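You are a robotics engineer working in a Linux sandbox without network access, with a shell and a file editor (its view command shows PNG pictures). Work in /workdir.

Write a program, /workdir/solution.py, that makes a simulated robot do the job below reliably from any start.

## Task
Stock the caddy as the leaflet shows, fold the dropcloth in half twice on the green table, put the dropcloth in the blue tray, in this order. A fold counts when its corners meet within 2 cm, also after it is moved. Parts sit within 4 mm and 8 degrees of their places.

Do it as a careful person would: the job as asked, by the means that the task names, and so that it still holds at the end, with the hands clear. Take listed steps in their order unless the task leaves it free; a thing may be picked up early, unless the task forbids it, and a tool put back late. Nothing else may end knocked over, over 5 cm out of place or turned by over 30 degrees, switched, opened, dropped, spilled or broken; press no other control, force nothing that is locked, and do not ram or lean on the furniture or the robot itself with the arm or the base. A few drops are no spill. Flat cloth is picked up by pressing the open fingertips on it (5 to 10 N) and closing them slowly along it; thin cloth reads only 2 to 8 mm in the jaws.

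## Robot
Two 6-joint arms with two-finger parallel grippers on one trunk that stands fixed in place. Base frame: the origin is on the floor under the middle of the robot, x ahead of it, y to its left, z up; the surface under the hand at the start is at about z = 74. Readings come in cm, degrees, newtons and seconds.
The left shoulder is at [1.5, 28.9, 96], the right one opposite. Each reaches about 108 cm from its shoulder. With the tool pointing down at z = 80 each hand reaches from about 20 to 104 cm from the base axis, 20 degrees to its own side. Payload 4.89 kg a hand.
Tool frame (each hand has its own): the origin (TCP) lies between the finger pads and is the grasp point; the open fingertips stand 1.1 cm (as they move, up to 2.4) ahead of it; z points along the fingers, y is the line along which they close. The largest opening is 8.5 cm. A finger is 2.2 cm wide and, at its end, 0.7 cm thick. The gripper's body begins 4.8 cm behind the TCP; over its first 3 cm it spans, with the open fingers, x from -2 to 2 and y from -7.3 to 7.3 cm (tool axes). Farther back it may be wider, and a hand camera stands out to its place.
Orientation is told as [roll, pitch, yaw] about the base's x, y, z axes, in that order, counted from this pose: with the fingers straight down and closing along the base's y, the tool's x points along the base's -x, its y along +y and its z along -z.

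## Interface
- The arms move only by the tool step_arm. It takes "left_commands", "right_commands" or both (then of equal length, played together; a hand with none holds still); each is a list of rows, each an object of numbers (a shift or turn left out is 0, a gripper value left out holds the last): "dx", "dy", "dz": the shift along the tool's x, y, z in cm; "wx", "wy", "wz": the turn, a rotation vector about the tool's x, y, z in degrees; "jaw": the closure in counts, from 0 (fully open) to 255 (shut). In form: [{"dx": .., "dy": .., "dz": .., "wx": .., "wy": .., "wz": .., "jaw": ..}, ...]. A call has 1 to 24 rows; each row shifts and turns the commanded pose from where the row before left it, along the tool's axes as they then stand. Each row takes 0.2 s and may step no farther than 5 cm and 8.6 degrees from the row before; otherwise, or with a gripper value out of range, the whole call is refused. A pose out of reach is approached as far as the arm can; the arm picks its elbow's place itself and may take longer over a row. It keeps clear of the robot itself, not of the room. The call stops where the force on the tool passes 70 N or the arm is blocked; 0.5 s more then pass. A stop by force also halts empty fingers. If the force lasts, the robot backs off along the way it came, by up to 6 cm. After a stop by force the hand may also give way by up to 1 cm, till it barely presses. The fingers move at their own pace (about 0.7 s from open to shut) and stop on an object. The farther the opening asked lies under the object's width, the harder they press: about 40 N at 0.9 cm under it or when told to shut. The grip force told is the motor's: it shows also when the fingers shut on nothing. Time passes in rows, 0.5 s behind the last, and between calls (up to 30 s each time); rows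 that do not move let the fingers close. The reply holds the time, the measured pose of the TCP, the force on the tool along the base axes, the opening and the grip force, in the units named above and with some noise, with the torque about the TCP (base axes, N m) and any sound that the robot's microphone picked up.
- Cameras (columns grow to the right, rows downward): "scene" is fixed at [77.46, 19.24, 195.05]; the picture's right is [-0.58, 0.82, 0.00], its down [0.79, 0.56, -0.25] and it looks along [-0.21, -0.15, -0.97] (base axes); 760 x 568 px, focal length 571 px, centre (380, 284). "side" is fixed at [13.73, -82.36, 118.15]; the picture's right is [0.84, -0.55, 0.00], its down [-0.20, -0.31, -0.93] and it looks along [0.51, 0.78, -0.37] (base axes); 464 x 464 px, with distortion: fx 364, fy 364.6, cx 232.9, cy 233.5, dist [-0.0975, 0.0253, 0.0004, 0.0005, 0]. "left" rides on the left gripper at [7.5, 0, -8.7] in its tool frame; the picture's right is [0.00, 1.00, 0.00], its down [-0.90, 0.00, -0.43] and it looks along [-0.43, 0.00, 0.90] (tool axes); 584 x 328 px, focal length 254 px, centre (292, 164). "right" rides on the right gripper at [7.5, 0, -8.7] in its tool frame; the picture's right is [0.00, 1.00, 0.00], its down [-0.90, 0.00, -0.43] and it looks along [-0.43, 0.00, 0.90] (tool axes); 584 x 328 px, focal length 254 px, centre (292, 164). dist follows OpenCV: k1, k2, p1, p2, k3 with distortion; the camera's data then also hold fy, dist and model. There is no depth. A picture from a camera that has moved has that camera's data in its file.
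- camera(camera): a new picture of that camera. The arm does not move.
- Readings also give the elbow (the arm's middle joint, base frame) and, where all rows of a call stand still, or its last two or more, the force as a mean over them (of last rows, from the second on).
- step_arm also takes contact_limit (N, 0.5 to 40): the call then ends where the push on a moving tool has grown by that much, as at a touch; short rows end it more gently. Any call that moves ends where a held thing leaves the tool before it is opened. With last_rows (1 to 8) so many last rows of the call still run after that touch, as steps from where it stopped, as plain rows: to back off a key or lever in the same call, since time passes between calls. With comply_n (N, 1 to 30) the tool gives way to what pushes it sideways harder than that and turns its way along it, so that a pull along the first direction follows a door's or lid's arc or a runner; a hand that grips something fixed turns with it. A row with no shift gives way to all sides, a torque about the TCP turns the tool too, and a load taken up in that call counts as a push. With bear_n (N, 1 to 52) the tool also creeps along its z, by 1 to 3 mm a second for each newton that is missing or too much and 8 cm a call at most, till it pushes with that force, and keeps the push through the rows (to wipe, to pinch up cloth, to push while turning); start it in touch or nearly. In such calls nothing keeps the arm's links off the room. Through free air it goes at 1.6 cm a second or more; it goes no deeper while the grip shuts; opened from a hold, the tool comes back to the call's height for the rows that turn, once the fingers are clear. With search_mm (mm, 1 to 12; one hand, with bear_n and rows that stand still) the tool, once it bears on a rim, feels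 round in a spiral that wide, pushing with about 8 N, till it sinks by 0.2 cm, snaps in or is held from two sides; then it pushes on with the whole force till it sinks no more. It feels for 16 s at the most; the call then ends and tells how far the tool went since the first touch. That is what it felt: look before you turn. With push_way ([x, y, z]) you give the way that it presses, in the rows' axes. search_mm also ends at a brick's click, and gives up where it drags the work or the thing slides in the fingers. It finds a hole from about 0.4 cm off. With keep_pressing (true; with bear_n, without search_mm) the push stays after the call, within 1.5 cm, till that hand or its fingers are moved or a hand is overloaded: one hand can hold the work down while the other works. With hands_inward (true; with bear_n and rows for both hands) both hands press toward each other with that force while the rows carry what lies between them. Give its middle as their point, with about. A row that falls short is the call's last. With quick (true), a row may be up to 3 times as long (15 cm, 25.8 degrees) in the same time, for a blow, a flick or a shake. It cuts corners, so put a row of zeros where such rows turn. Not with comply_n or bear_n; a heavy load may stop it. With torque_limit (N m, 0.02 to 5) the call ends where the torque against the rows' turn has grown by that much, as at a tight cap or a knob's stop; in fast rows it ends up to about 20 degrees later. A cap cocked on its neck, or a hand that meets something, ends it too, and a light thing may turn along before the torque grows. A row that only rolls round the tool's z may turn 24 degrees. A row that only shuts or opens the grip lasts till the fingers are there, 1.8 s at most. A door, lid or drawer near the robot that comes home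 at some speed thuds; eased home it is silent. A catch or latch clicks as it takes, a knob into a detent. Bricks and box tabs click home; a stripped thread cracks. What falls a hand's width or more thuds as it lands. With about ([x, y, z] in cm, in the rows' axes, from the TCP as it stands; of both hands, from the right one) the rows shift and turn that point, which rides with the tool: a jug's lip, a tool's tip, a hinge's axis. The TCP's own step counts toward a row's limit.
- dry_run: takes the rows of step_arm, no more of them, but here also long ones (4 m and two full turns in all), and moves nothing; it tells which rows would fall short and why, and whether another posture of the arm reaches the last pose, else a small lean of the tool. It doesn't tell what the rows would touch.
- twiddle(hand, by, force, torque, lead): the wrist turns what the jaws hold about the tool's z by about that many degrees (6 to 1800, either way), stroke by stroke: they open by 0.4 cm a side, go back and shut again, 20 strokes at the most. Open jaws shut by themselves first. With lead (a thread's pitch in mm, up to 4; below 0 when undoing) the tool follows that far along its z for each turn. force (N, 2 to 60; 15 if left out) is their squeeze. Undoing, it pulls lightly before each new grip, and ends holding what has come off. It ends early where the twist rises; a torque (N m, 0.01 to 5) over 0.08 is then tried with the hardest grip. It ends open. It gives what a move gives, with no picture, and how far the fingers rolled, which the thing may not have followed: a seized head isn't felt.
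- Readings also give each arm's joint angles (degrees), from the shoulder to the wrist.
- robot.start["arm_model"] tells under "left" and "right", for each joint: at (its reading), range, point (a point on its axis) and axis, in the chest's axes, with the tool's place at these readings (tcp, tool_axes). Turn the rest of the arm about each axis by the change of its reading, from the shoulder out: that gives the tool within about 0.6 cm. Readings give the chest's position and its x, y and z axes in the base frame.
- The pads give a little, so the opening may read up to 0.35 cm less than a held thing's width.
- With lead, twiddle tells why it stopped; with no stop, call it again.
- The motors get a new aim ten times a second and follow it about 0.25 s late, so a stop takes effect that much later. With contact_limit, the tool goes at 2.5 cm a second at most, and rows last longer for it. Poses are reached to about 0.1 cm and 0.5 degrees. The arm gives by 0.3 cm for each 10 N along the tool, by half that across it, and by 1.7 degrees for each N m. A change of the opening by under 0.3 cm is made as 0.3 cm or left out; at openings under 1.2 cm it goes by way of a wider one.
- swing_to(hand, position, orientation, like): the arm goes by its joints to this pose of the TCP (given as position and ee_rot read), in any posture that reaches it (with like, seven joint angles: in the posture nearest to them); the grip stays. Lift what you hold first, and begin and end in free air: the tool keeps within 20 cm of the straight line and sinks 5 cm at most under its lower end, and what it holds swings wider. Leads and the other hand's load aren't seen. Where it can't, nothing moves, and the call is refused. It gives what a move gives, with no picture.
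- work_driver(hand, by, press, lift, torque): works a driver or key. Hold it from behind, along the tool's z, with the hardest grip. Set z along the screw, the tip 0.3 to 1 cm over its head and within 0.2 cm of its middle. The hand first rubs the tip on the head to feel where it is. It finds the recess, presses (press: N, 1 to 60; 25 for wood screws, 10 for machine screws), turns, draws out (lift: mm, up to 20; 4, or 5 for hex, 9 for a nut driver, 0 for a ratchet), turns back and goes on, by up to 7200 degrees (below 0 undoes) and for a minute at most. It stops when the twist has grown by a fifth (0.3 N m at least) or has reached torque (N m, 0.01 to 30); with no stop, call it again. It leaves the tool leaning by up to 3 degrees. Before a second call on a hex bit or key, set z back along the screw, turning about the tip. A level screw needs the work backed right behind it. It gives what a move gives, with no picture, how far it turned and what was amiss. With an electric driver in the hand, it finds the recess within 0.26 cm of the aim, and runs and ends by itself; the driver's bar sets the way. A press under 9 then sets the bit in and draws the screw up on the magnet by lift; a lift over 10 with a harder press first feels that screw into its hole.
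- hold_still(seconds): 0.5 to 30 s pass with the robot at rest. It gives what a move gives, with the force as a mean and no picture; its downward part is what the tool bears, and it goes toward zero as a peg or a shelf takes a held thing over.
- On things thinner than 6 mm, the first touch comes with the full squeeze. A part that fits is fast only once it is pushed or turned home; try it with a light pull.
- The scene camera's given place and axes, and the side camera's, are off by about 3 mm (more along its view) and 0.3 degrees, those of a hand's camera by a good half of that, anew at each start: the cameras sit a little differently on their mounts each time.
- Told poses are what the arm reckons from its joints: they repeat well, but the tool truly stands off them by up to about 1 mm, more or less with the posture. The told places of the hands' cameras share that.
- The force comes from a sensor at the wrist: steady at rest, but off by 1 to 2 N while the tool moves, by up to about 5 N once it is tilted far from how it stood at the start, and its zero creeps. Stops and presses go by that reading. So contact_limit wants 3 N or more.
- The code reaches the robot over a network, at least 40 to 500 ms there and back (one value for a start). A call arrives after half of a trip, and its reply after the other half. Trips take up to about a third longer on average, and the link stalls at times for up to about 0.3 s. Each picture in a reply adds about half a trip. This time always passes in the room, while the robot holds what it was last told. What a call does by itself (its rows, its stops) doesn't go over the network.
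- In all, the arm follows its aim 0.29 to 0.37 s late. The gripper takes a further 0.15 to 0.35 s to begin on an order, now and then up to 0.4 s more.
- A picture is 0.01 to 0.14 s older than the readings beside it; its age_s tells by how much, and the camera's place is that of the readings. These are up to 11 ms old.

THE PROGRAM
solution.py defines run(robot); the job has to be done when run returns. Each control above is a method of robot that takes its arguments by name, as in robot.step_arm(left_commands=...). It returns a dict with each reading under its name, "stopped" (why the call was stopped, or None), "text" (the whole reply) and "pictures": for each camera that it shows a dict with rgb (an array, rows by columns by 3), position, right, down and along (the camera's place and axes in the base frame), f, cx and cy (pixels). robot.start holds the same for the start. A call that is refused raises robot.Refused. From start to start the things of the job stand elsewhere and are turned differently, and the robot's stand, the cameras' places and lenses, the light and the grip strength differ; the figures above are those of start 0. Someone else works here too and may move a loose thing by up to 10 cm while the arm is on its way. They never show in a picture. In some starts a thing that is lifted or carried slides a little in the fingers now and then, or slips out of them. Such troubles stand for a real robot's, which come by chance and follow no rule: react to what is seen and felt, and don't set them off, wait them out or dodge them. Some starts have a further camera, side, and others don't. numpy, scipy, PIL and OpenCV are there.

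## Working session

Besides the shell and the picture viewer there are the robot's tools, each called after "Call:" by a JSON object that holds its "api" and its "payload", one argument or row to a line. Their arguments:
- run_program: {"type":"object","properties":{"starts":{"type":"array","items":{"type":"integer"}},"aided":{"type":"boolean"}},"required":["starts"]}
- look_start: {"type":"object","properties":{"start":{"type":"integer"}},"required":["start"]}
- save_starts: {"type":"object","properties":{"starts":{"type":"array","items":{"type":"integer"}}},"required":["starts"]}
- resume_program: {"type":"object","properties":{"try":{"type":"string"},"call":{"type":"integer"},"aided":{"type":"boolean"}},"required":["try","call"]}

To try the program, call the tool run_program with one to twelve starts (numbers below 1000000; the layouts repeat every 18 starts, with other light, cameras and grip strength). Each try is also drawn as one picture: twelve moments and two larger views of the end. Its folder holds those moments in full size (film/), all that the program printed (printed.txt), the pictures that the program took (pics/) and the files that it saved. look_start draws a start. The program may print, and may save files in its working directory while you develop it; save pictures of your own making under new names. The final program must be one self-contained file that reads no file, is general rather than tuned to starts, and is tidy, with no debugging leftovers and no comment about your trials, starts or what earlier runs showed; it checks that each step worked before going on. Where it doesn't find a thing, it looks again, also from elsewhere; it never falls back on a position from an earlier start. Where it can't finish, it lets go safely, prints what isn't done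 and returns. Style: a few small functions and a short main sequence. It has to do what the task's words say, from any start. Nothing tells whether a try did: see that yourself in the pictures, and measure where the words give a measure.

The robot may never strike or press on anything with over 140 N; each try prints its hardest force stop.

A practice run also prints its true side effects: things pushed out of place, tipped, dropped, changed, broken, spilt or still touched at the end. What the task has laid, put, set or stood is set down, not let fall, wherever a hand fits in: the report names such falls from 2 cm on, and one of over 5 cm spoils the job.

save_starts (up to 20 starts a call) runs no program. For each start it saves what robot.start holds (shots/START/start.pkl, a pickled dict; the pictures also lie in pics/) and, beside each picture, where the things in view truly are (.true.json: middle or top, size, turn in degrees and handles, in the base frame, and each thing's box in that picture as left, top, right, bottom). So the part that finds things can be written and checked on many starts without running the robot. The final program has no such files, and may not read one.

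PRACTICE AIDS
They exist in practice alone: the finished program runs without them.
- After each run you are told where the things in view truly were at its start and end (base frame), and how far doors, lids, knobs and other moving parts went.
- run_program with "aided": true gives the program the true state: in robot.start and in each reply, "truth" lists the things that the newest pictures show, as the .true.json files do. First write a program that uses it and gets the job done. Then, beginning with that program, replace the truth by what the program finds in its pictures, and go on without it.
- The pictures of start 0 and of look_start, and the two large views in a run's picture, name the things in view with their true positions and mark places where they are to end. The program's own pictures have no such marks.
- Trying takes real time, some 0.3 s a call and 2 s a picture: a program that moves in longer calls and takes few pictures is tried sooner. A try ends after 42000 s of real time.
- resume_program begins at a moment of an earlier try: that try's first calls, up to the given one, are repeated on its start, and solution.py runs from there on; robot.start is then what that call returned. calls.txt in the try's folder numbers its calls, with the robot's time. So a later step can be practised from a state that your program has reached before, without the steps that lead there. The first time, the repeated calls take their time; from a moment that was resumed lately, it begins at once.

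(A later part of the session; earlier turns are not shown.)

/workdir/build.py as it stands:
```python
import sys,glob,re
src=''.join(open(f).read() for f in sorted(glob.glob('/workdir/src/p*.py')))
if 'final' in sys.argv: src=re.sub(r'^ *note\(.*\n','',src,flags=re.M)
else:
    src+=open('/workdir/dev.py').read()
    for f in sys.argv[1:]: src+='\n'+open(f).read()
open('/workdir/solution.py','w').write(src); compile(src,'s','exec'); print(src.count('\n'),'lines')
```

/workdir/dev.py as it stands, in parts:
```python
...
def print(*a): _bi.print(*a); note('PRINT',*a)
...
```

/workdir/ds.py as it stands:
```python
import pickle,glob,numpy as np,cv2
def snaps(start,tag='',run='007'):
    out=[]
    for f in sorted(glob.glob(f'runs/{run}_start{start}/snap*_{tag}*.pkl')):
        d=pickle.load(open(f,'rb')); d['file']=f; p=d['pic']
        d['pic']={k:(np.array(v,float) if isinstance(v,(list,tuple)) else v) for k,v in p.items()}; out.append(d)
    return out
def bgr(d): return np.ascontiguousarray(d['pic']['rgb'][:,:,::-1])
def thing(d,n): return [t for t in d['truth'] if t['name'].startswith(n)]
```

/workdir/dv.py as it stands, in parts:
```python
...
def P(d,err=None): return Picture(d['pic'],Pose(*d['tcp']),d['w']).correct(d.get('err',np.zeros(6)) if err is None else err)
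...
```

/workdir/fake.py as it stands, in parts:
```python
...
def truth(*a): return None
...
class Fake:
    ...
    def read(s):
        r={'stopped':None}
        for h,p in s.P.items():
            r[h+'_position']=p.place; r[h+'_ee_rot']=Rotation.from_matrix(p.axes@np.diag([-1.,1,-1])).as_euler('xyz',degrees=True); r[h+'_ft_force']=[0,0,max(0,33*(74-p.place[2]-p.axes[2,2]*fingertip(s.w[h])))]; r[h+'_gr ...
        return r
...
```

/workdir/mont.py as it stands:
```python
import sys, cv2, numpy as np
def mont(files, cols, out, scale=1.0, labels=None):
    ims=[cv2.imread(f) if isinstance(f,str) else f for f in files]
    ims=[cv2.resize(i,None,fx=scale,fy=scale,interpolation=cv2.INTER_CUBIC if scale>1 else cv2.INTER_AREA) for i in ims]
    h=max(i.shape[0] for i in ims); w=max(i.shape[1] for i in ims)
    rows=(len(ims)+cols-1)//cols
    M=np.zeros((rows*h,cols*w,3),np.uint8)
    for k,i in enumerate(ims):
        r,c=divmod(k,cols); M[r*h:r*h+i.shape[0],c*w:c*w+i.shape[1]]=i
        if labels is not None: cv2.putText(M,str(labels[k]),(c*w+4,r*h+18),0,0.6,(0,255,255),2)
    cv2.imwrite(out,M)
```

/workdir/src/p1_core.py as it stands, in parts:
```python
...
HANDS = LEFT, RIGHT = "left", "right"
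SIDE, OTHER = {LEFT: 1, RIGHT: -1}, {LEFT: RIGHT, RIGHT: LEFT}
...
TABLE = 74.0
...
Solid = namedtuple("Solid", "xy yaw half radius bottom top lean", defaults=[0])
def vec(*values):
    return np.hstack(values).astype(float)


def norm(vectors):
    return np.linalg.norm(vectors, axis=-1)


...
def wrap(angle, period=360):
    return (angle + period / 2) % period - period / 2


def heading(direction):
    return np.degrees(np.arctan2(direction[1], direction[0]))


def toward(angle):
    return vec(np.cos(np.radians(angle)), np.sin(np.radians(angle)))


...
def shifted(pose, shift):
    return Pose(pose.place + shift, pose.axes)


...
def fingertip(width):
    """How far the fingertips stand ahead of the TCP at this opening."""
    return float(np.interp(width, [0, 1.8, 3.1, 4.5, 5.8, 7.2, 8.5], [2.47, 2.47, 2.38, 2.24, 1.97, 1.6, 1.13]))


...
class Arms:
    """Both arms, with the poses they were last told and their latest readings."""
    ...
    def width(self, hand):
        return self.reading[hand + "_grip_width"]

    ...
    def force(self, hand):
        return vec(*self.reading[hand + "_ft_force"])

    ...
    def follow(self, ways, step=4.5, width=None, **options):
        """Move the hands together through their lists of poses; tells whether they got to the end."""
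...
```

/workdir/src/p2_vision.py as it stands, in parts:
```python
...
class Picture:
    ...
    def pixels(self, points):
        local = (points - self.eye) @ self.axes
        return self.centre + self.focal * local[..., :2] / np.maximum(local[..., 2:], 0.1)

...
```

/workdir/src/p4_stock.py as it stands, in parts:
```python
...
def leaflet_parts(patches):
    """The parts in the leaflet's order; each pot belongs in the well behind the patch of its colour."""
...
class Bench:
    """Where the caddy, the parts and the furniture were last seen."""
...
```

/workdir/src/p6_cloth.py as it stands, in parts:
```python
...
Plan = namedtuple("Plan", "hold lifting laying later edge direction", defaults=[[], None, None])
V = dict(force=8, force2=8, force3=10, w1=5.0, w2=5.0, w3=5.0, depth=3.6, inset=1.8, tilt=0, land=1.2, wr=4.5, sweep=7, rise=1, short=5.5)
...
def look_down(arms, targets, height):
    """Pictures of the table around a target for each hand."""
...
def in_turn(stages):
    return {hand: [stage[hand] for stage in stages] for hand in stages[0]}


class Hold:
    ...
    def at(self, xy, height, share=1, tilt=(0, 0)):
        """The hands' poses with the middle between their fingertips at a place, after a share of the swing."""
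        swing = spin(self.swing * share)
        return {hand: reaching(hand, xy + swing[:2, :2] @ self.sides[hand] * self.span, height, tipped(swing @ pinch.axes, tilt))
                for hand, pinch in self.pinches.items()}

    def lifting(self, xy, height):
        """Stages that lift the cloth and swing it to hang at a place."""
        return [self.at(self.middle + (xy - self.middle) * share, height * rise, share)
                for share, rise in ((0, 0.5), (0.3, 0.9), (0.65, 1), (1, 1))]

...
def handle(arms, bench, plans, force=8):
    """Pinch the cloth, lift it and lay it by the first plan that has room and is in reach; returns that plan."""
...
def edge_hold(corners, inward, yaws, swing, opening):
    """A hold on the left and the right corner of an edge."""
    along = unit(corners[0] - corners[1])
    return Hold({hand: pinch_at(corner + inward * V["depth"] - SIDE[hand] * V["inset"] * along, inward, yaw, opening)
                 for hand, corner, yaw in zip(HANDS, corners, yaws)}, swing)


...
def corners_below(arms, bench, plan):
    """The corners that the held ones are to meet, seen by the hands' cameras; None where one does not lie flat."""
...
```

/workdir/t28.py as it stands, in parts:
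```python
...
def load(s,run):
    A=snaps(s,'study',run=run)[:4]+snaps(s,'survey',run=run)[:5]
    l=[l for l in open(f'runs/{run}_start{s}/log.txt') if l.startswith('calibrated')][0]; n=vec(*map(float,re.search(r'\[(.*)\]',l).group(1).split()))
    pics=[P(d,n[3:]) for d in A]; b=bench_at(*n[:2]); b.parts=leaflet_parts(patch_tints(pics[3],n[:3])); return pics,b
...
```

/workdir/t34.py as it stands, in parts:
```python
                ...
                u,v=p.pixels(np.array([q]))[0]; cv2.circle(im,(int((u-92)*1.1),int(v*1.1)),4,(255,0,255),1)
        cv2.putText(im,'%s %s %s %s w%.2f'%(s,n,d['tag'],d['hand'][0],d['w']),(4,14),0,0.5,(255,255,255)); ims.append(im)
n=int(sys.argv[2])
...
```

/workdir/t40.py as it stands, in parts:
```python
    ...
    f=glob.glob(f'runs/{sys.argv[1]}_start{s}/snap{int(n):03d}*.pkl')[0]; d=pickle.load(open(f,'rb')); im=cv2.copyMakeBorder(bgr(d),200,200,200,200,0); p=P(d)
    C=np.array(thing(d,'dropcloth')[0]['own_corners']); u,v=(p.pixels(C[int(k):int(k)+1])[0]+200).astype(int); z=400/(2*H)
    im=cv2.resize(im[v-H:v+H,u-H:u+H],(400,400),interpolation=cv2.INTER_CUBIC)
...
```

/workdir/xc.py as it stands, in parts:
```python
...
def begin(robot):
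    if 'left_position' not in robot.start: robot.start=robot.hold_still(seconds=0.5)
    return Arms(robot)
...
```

```bash
cd /workdir && cat > t42.py <<'E'
import re,sys,numpy as np
np.set_printoptions(precision=0,suppress=True,linewidth=200)
num=lambda s:[float(x) for x in re.findall(r'-?\d+\.?\d*',s)]
rows=[]
for s in [91,92,93,94,95,96,97,98,101,103,105,107]:
    L=open(f'runs/017_start{s}/log.txt').read().split('\n'); F={}
    for i,l in enumerate(L):
        if l.startswith('  > lead'):
            v=num(l[l.index('['):]); F[l.split()[2]]=(np.array(v[:3]),np.array(v[6:9]))
        if l.startswith('PLAN'): name=l.split()[1][:6]
        if l.startswith('CLOTH hung') and name in('spread','first_'):
            c=np.array(num(l)[:12]).reshape(4,3); H=np.array([F['l'][0],F['r'][0]])-(0,0,2.5); d=np.linalg.norm(c[:,None]-H,axis=-1)
            u=H[0]-H[1]; span=np.linalg.norm(u); T=(F['r'][1]-F['l'][1])@u/span/2; h=d.argmin(0)
            kind='diag' if abs(h[0]-h[1])==2 else 'same' if h[0]==h[1] else 'long' if set(h) in({0,1},{2,3}) else 'short'
            nxt=next((x for x in L[i+1:] if x.startswith('CLOTH')),l); free=[j for j in range(4) if j not in h]
            rows.append((kind,round(span),s,'T %.1f'%T,d.min(0),'ends %.0f'%np.linalg.norm(c[h[0]]-c[h[1]]),'drop',H[:,2].mean()-c[free,2],'apart',round(np.linalg.norm(c[free[0]]-c[free[1]])),num(nxt)[12]))
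for r in sorted(rows,key=lambda r:r[:2]): print(*r)
E
python3 t42.py
```

```text
diag 28 103 T 0.4 [1. 4.] ends 29 drop [29. 24.] apart 33 0.43
diag 30 101 T -0.1 [2. 5.] ends 33 drop [24. 25.] apart 35 0.25
diag 31 107 T 0.0 [ 2. 22.] ends 42 drop [22. 34.] apart 17 0.43
diag 32 101 T -0.0 [1. 3.] ends 33 drop [28. 30.] apart 31 0.45
diag 33 92 T 0.2 [4. 4.] ends 35 drop [25. 29.] apart 10 0.37
diag 34 92 T 0.4 [ 2. 14.] ends 41 drop [21. 32.] apart 21 0.43
diag 35 97 T -0.0 [11.  6.] ends 48 drop [18. 16.] apart 40 0.33
diag 35 107 T 4.6 [4. 4.] ends 36 drop [19. -2.] apart 28 0.26
diag 36 98 T 0.8 [6. 4.] ends 32 drop [7. 2.] apart 10 0.3
diag 37 93 T 0.2 [6. 8.] ends 35 drop [28.  7.] apart 41 0.49
diag 37 105 T 0.2 [7. 2.] ends 32 drop [20. 25.] apart 15 0.38
diag 38 93 T -0.2 [6. 2.] ends 37 drop [22. 24.] apart 24 0.42
diag 38 95 T -1.0 [4. 1.] ends 37 drop [ 7. 24.] apart 18 0.56
diag 39 94 T -0.7 [4. 2.] ends 42 drop [6. 7.] apart 14 0.23
diag 40 91 T 0.6 [4. 2.] ends 39 drop [14. 25.] apart 16 0.44
diag 40 98 T -0.2 [7. 4.] ends 34 drop [7. 2.] apart 11 0.32
diag 40 103 T 1.3 [1. 2.] ends 41 drop [25. 16.] apart 32 0.39
diag 41 98 T 1.0 [8. 4.] ends 37 drop [26. 23.] apart 22 0.5
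diag 41 101 T 0.5 [7. 1.] ends 40 drop [26. 24.] apart 25 0.54
diag 42 103 T 0.9 [4. 2.] ends 41 drop [21. 25.] apart 34 0.21
diag 43 97 T 1.6 [4. 2.] ends 48 drop [24. 24.] apart 15 0.38
diag 43 101 T 0.2 [8. 2.] ends 45 drop [27. 20.] apart 38 0.47
diag 43 103 T 1.6 [3. 4.] ends 46 drop [28. 17.] apart 28 0.49
diag 44 96 T 1.1 [6. 2.] ends 41 drop [31. 21.] apart 23 0.63
diag 44 96 T 0.9 [4. 1.] ends 46 drop [20. 22.] apart 29 0.41
diag 47 93 T -0.3 [1. 2.] ends 48 drop [23. 25.] apart 27 0.49
diag 50 91 T 0.9 [2. 2.] ends 51 drop [22. 27.] apart 20 0.52
long 25 107 T 0.9 [7. 4.] ends 21 drop [-2. 29.] apart 35 0.28
long 27 92 T 11.4 [7. 4.] ends 28 drop [ 9. 21.] apart 14 0.31
long 33 94 T -0.9 [4. 8.] ends 33 drop [25. 32.] apart 39 0.61
long 33 96 T 2.7 [ 3. 11.] ends 40 drop [17. 15.] apart 16 0.33
long 33 96 T 3.5 [ 3. 11.] ends 39 drop [17. 17.] apart 18 0.31
long 33 103 T 1.5 [1. 3.] ends 35 drop [14. 23.] apart 25 0.33
long 34 107 T 1.7 [2. 4.] ends 37 drop [ 1. 22.] apart 23 0.33
long 35 107 T -0.5 [2. 2.] ends 37 drop [24. 31.] apart 31 0.53
long 36 92 T 0.5 [3. 2.] ends 37 drop [13. 25.] apart 21 0.31
long 36 97 T 0.6 [3. 6.] ends 40 drop [-0. 18.] apart 38 0.25
long 38 101 T 0.6 [9. 3.] ends 42 drop [17. 18.] apart 27 0.37
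long 38 101 T 0.5 [1. 5.] ends 42 drop [21. 21.] apart 24 0.39
long 41 93 T 10.6 [1. 9.] ends 41 drop [ 3. 25.] apart 38 0.37
long 41 103 T 1.1 [1. 4.] ends 41 drop [19. 29.] apart 44 0.59
long 44 96 T 4.4 [3. 2.] ends 46 drop [26. 32.] apart 47 0.76
long 44 101 T 10.5 [2. 1.] ends 47 drop [28. 30.] apart 50 0.77
short 21 97 T 2.0 [2. 2.] ends 24 drop [13. 33.] apart 21 0.27
short 22 107 T 0.3 [6. 2.] ends 18 drop [31. 41.] apart 18 0.43
short 24 93 T 5.8 [2. 2.] ends 24 drop [46. 45.] apart 31 0.82
short 24 103 T 6.1 [1. 2.] ends 25 drop [42. 44.] apart 15 0.59
short 24 103 T 2.3 [0. 2.] ends 25 drop [46. 43.] apart 18 0.65
short 25 92 T 0.5 [ 5. 14.] ends 24 drop [26. 40.] apart 14 0.57
short 25 101 T 2.9 [1. 2.] ends 26 drop [45. 47.] apart 23 0.66
short 26 93 T 0.4 [1. 2.] ends 28 drop [45. 45.] apart 24 0.74
short 26 105 T 3.4 [1. 2.] ends 25 drop [43. 46.] apart 33 0.84
short 26 107 T 0.3 [ 2. 19.] ends 26 drop [14. 32.] apart 29 0.33
short 27 91 T 0.5 [2. 2.] ends 28 drop [48. 46.] apart 29 0.78
short 27 98 T 2.2 [2. 5.] ends 25 drop [41. 47.] apart 33 0.83
short 28 91 T 10.5 [2. 2.] ends 29 drop [45. 45.] apart 32 0.84
short 28 95 T 10.2 [1. 1.] ends 29 drop [45. 45.] apart 35 0.85
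short 28 96 T 3.3 [3. 2.] ends 30 drop [43. 44.] apart 29 0.72
short 30 94 T 4.4 [16.  8.] ends 28 drop [36. 21.] apart 20 0.52
short 30 98 T 1.3 [3. 3.] ends 35 drop [44. 45.] apart 33 0.58
short 31 91 T 0.5 [3. 3.] ends 34 drop [41. 45.] apart 35 0.55
short 31 95 T 0.1 [2. 3.] ends 35 drop [45. 46.] apart 35 0.58
short 31 105 T -0.1 [3. 3.] ends 36 drop [44. 46.] apart 33 0.58
```

```bash
cd /workdir
grep -n " 53[3-9]\.\| 54[01]\." runs/017_start95/calls.txt; grep "^tray\|^bench" runs/017_start95/log.txt; python3 -c "
import pickle,glob
print(pickle.load(open(glob.glob('runs/017_start95/snap064*')[0],'rb'))['err'].round(3).tolist())"
cat > x3.py <<'E'
import traceback
def setup95(robot):
    arms=begin(robot); bench=Bench(vec(39,-38,0),vec(25.6,-57.9),vec(74.8,-35),leaflet_parts(np.random.rand(4,3)))
    for p in bench.parts: p.seated=True
    bench.tray=Solid(vec(48.2,49.1),-11,vec(14.3,10.3),2,TABLE,TABLE+4)
    arms.camera_error[RIGHT]=np.array(ERR95)
    return arms,bench
def show(arms,tag,edge,d,hands=HANDS):
    [arms.look(h) for h in hands]; c=truth(arms,tag)
    if c is not None:
        n=toward(heading(d)+90); _bi.print(tag,' '.join('(%.1f %.1f %.1f)'%((q[:2]-edge)@d,(q[:2]-edge)@n,q[2]-74) for q in c),'w',[arms.width(h) for h in HANDS])
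    return c
def one_go(hold,edge,d,L):
    half=L/2; drop=L-5
    return Plan(hold,hold.lifting(edge,drop+3),[hold.at(edge-d*a,h) for a,h in((0.24*L,drop-0.17*L),(half+5,drop-half-1.5),(half,drop-half-4))],[hold.at(edge-d*5,0.5),hold.at(edge,0.5)],edge,d)
def script(arms,hold,edge,d,floor,steps):
    for a,h,w,tilt,step,look in steps:
        st=hold.at(edge+d*a,floor+h,1,d*tilt)
        if w: st={k:shifted(t,t.axes[:,2]*(fingertip(0)-fingertip(w))) for k,t in st.items()}
        ok=arms.follow(in_turn([st]),step=step,**({'width':w} if w else {}))
        if not ok: _bi.print('stopped',(arms.reading['stopped'] or '')[:60])
        if look: show(arms,'a%g h%g w%g Fz %.0f %.0f'%(a,h,w,arms.force(LEFT)[2],arms.force(RIGHT)[2]),edge,d,HANDS[:look])
def settle_edge(arms,bench,plan):
    corners=corners_below(arms,bench,plan); edge,d=plan.edge,plan.direction
    if corners is not None:
        swing=wrap(heading(corners[0]-corners[1])-90-heading(d),180); plan.hold.swing+=swing
        edge,d=corners.mean(0),toward(heading(d)+swing)
    else: _bi.print('no corners below')
    show(arms,'below',edge,d,()); return edge,d
def fold1(arms,bench,hem,steps):
    inward=toward(heading(hem[0]-hem[1])-90)
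    def plans():
        hold=edge_hold(hem,inward,(-90,-90),90-heading(inward),V['w1'])
        yield one_go(hold,vec(50,-11),vec(0,-1),50)
    plan=handle(arms,bench,plans(),V['force']); edge,d=settle_edge(arms,bench,plan)
    script(arms,plan.hold,edge,d,0,steps); return edge,d
def run(robot):
    arms,bench=setup95(robot); V.update(depth=3.6,inset=1.6,w1=5.0,force=7)
    try: experiment(arms,bench)
    except Exception: _bi.print(traceback.format_exc()[-400:])
HEM95=np.array([[37.5,26.6],[38.9,-7.9]])
E
cat > x4.py <<'E'
def experiment(arms,bench):
    fold1(arms,bench,HEM95,[(-9.5,6,0,0,3,0),(-5.5,2.8,0,0,1.5,2),(-7,0.6,0,0,0.7,2),(-7,0.6,2.5,0,1,2),(-5,0.6,7.5,0,0.5,2),(-5,10,7.5,0,3,2)])
E
```

```text
378:378 533.0 s dry_run
379:379 533.3 s dry_run
380:380 535.0 s step_arm
381:381 535.4 s camera
382:382 535.9 s camera
383:383 536.7 s dry_run
384:384 537.0 s dry_run
385:385 541.3 s step_arm
386:386 541.6 s camera
bench [ 39.07 -38.06   0.14] [-13.4 -19.9] [35.92  3.  ]
tray ([48.31 49.45] -11.23 [14.91 10.9 ] 2 74.00 78.00 0)
[-0.318, 0.103, 0.023, -0.022, 0.053, -0.089]
```

```bash
cd /workdir && echo "ERR95=[-0.318, 0.103, 0.023, -0.022, 0.053, -0.089]" >> x3.py && cat > t43.py <<'E'
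exec(open('fake.py').read())
import builtins as _bi
exec(open('x3.py').read()); exec(open('x4.py').read())
def begin(r): return Arms(r)
VERB='v' in sys.argv
R=Fake(); a=Arms(R); look_down(a,{h:vec(59,3+SIDE[h]*15) for h in HANDS},50); R.start=R.read(); run(R); print(R.fails[:3],R.rows*0.2)
E
python3 t43.py v | cut -c1-170 | tail -22; python3 build.py xc.py x3.py x4.py
```

```text
    ([65.1, 18.0, 37.2], [0, 15, 0]) ([65.1, -12.0, 37.2], [0, 15, 0]) 1.5
   plans [array([41.16, 25.15]), array([42.43, -6.16])] 88.0 31.0 (array([ 50., -11.]), array([ 0., -1.])) [array([ 34.34, -11.  , 124.47]), array([ 65.66, -11.  , 124.47
    ([41.2, 25.1, 1.5], [0, 0, -88]) ([42.4, -6.2, 1.5], [0, 0, -88]) 5.0
    ([41.2, 25.1, 0.0], [0, 0, -88]) ([42.4, -6.2, 0.0], [0, 0, -88]) 5.0 contact_limit
    ([41.2, 25.1, -0.2], [0, 0, -88]) ([42.4, -6.2, -0.2], [0, 0, -88]) 5.0
    ([41.2, 25.1, -0.2], [0, 0, -88]) ([42.4, -6.2, -0.2], [0, 0, -88]) 0.0
    ([41.2, 25.1, 2.3], [0, 0, -88]) ([42.4, -6.2, 2.3], [0, 0, -88]) 0.0
    ([34.3, -11.0, 48.0], [0, 0, 0]) ([65.7, -11.0, 48.0], [0, 0, 0]) 0.0
    ([34.3, 14.0, 16.0], [0, 0, 0]) ([65.7, 14.0, 16.0], [0, 0, 0]) 0.0
no corners below
    ([34.3, -1.5, 6.0], [0, 0, 0]) ([65.7, -1.5, 6.0], [0, 0, 0]) 0.0
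    ([34.3, -5.5, 2.8], [0, 0, 0]) ([65.7, -5.5, 2.8], [0, 0, 0]) 0.0
    ([34.3, -4.0, 0.6], [0, 0, 0]) ([65.7, -4.0, 0.6], [0, 0, 0]) 0.0
    ([34.3, -4.0, 0.6], [0, 0, 0]) ([65.7, -4.0, 0.6], [0, 0, 0]) 2.5
    ([34.3, -6.0, 0.6], [0, 0, 0]) ([65.7, -6.0, 0.6], [0, 0, 0]) 7.5
    ([34.3, -6.0, 10.0], [0, 0, 0]) ([65.7, -6.0, 10.0], [0, 0, 0]) 7.5
[] 29.6
1687 lines
```

Call:
{"api": "resume_program", "payload": {
  "try": "017_start95",
  "call": 382,
  "aided": true
}}

```text
start 95: the program ran to its end; ended at 604 s after 40 calls; force stops 1, the hardest at 79 N; side effects: none; picture: runs/018_start95/film.png
truly, at the start (base frame, cm): sage sample pot middle [54.3, -43.7, 76.9], turned -60.0 degrees; brick sample pot middle [49.9, -19.4, 76.9], turned -24.0 degrees; slate sample pot middle [54.1, -52.4, 76.9], turned -120.0 degrees; trim sample pot middle [54.1, -32.0, 76.9], turned -66.0 degrees; mini roller sleeve middle [61.5, -49.2, 79.0], turned -62.0 degrees; mini roller sleeve middle [71.8, -45.0, 79.0], turned -177.0 degrees; painter tape roll middle [65.8, -6.6, 75.8], turned 95.0 degrees; wall filler bottle middle [63.8, -35.5, 79.0], turned -98.0 degrees; sanding block middle [63.4, -54.8, 77.3], turned -92.0 degrees; dropcloth middle [51.5, 9.8, 76.6], its own corners [[45.7, 11.3, 74.1], [58.4, -1.3, 76.8], [50.4, 14.7, 81.8], [47.2, 24.0, 74.1]], 17% lying open; green table top [60.5, 5.0, 74.0], turned -90.0 degrees; blue tray top [48.2, 49.1, 74.4], turned -101.0 degrees; paint caddy middle [39.0, -38.0, 77.0], turned -90.0 degrees; leaflet middle [85.2, -35.0, 97.3], turned -90.0 degrees
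truly, at the end (base frame, cm): sage sample pot middle [34.4, -28.5, 77.8], turned -61.0 degrees; brick sample pot middle [34.5, -34.8, 77.8], turned 12.0 degrees; slate sample pot middle [34.5, -41.1, 77.8], turned -159.0 degrees; trim sample pot middle [34.5, -47.7, 77.8], turned -105.0 degrees; mini roller sleeve middle [40.0, -28.2, 79.9], turned -62.0 degrees; mini roller sleeve middle [45.7, -28.2, 79.9], turned -176.0 degrees; painter tape roll middle [43.1, -37.8, 76.7], turned 61.0 degrees; wall filler bottle middle [43.0, -38.0, 79.9], turned -98.0 degrees; sanding block middle [42.9, -48.0, 78.2], turned -90.0 degrees; dropcloth middle [50.7, -2.1, 74.4], its own corners [[68.2, -11.2, 74.2], [67.5, -11.5, 74.1], [32.5, -8.8, 74.1], [33.4, -7.9, 74.3]], 47% lying open; green table top [60.5, 5.0, 74.0], turned -90.0 degrees; blue tray top [48.2, 49.1, 74.4], turned -101.0 degrees; leaflet middle [85.2, -35.0, 97.3], turned -90.0 degrees; paint caddy middle [39.0, -38.0, 77.0], turned -90.0 degrees
below (-28.4 15.8 14.2) (-2.8 17.1 0.1) (-2.9 -17.7 0.1) (-25.4 -19.4 14.1) w [0.23, 0.23]
a-5.5 h2.8 w0 Fz 1 0 (-5.2 18.1 1.0) (-3.3 17.1 0.2) (-2.9 -17.7 0.1) (-4.9 -17.2 1.0) w [0.23, 0.23]
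a-7 h0.6 w0 Fz 1 0 (-5.1 18.0 0.2) (-3.3 17.1 0.1) (-3.3 -17.9 0.1) (-5.2 -17.2 0.3) w [0.23, 0.23]
a-7 h0.6 w2.5 Fz 1 0 (-3.9 17.9 0.2) (-3.3 17.1 0.1) (-3.3 -18.0 0.1) (-4.4 -17.2 0.3) w [2.52, 2.52]
a-5 h0.6 w7.5 Fz 0 0 (-3.7 17.8 0.3) (-3.3 17.1 0.1) (-3.3 -18.0 0.1) (-4.3 -17.1 0.3) w [7.48, 7.48]
a-5 h10 w7.5 Fz 0 -0 (-3.7 17.8 0.2) (-3.3 17.1 0.1) (-3.3 -18.0 0.1) (-4.3 -17.1 0.3) w [7.48, 7.48]
```

```bash
ls /workdir/runs | tail -3
```

```text
017_start97
017_start98
018_start95
```

```bash
cd /workdir; grep -E "^(PLAN|PINCH|below|  snap|CLOTH hung)" runs/018_start95/log.txt | cut -c1-160 | head -12; cat > t44.py <<'E'
exec(open('dv.py').read())
import sys
# usage: trydir ncols snaps...  (crop x0:x1)
ims=[]
for n in sys.argv[3:]:
    full=n.endswith('f'); f=glob.glob(f'runs/{sys.argv[1]}*/snap{int(n.rstrip("f")):03d}*.pkl')[0]; d=pickle.load(open(f,'rb')); im=bgr(d); p=P(d)
    im=(255*(im/255)**0.7).astype(np.uint8); x0,y0,z=(0,0,440/584) if full else (162,70,440/260)
    im=cv2.resize(im if full else im[70:264,162:422],None,fx=z,fy=z,interpolation=cv2.INTER_CUBIC); im=cv2.copyMakeBorder(im[:328],0,328-len(im[:328]),0,0,0)
    for t in thing(d,'dropcloth'):
        for u,v in p.pixels(np.array(t['own_corners'])): cv2.circle(im,(int((u-x0)*z),int((v-y0)*z)),4,(255,0,255),1)
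    cv2.putText(im,'%s %s %s w%.2f'%(n,d['tag'],d['hand'][0],d['w']),(4,14),0,0.5,(255,255,255)); ims.append(im)
n=int(sys.argv[2])
while len(ims)%n: ims.append(ims[0]*0)
cv2.imwrite('v/a.png',np.vstack([np.hstack(ims[i:i+n]) for i in range(0,len(ims),n)]))
E
python3 t44.py 018 4 2f 3f 4 6 8 10 12f 13f
```

```text
PLAN plans ([41.16 25.15] [42.43 -6.16]) 87.68 31.33 ([ 50. -11.] [ 0. -1.]) ([ 34.34 -11.   124.47] [ 65.66 -11.   124.47]) ([34.34 14.   92.47] [65.66 14.   9
PINCH ((l [41.16 25.15] [1.   0.04] 0.23 43.50) (r [42.43 -6.16] [1.   0.04] 0.23 43.80))
  snap 1 handle l
CLOTH hung ((68.00 -11.40 120.20) (67.30 -10.90 76.30) (32.60 -8.50 76.10) (32.70 -11.60 120.20)) 0.07 123.70 sides [43.91 34.78 44.21 35.3 ] diag [56.62 55.9 ]
  snap 2 corners_below l
below left [ 32.74 -11.  ] (([ 32.3  -12.09] 0.21))
  snap 3 corners_below r
below right [ 67.26 -11.  ] (([ 68.02 -14.86] 0.21))
  snap 4 show l
  snap 5 show r
  snap 6 show l
  snap 7 show r
```

View /workdir/v/a.png

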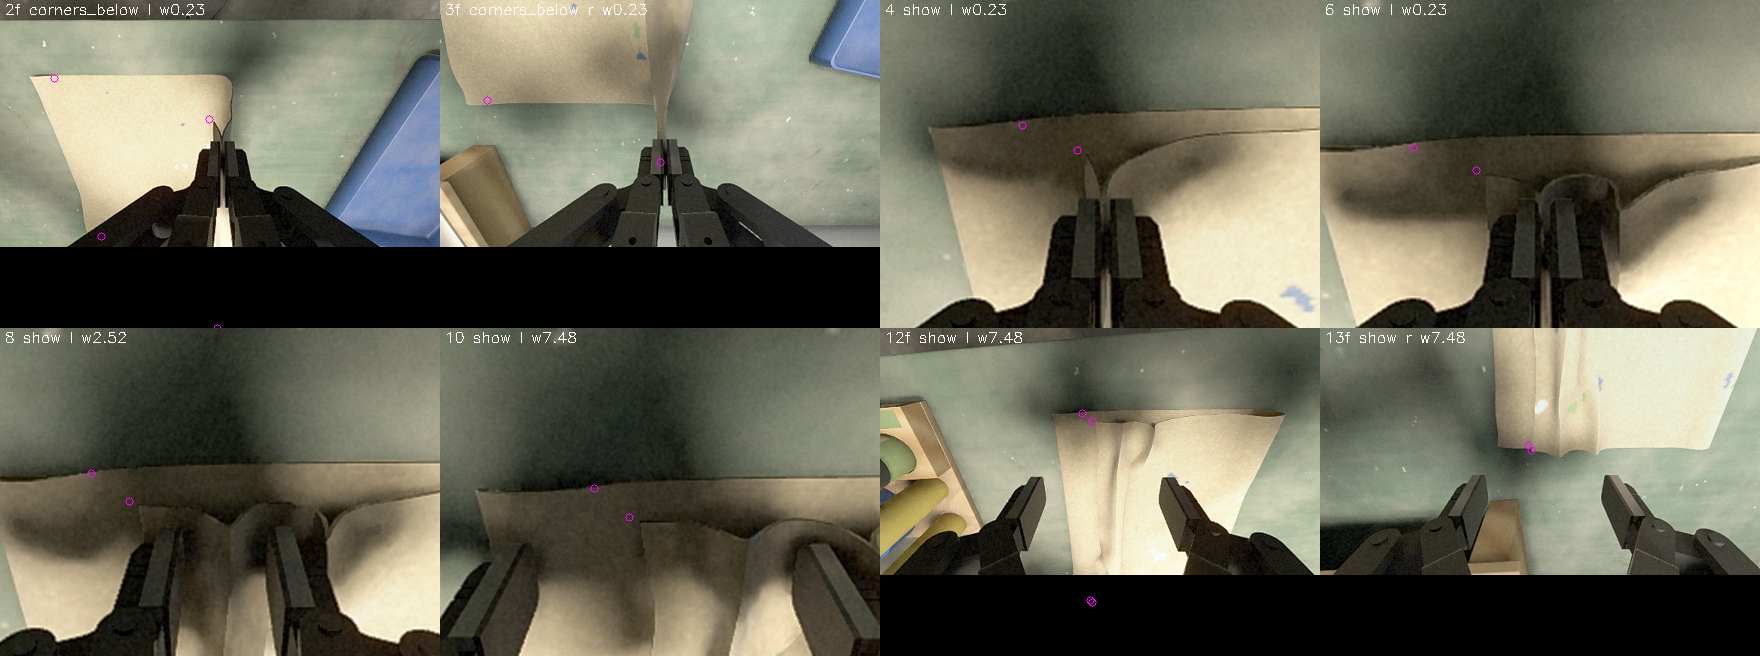

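```bash
cd /workdir && ls
```

```text
base.py
build.py
dev.py
ds.py
dv.py
err.pkl
fake.py
lay.py
lay2.py
layouts.pkl
mont.py
old_p6_v2.py
old_p6_v3.py
old_p6_v4.py
old_p6_v5.py
pics
plan.py
runs
shots
solution.py
src
start0
t1.py
t10.py
t11.py
t12.py
t13.py
t14.py
t15.py
t16.py
t17.py
t18.py
t19.py
t2.py
t20.py
t21.py
t22.py
t23.py
t24.py
t25.py
t26.py
t27.py
t28.py
t29.py
t29b.py
t3.py
t30.py
t31.py
t32.py
t33.py
t34.py
t35.py
t36.py
t37.py
t38.py
t39.py
t4.py
t40.py
t41.py
t42.py
t43.py
t44.py
t5.py
t6.py
t7.py
t8.py
t9.py
v
vis.py
x1.py
x2.py
x3.py
x4.py
xc.py
```

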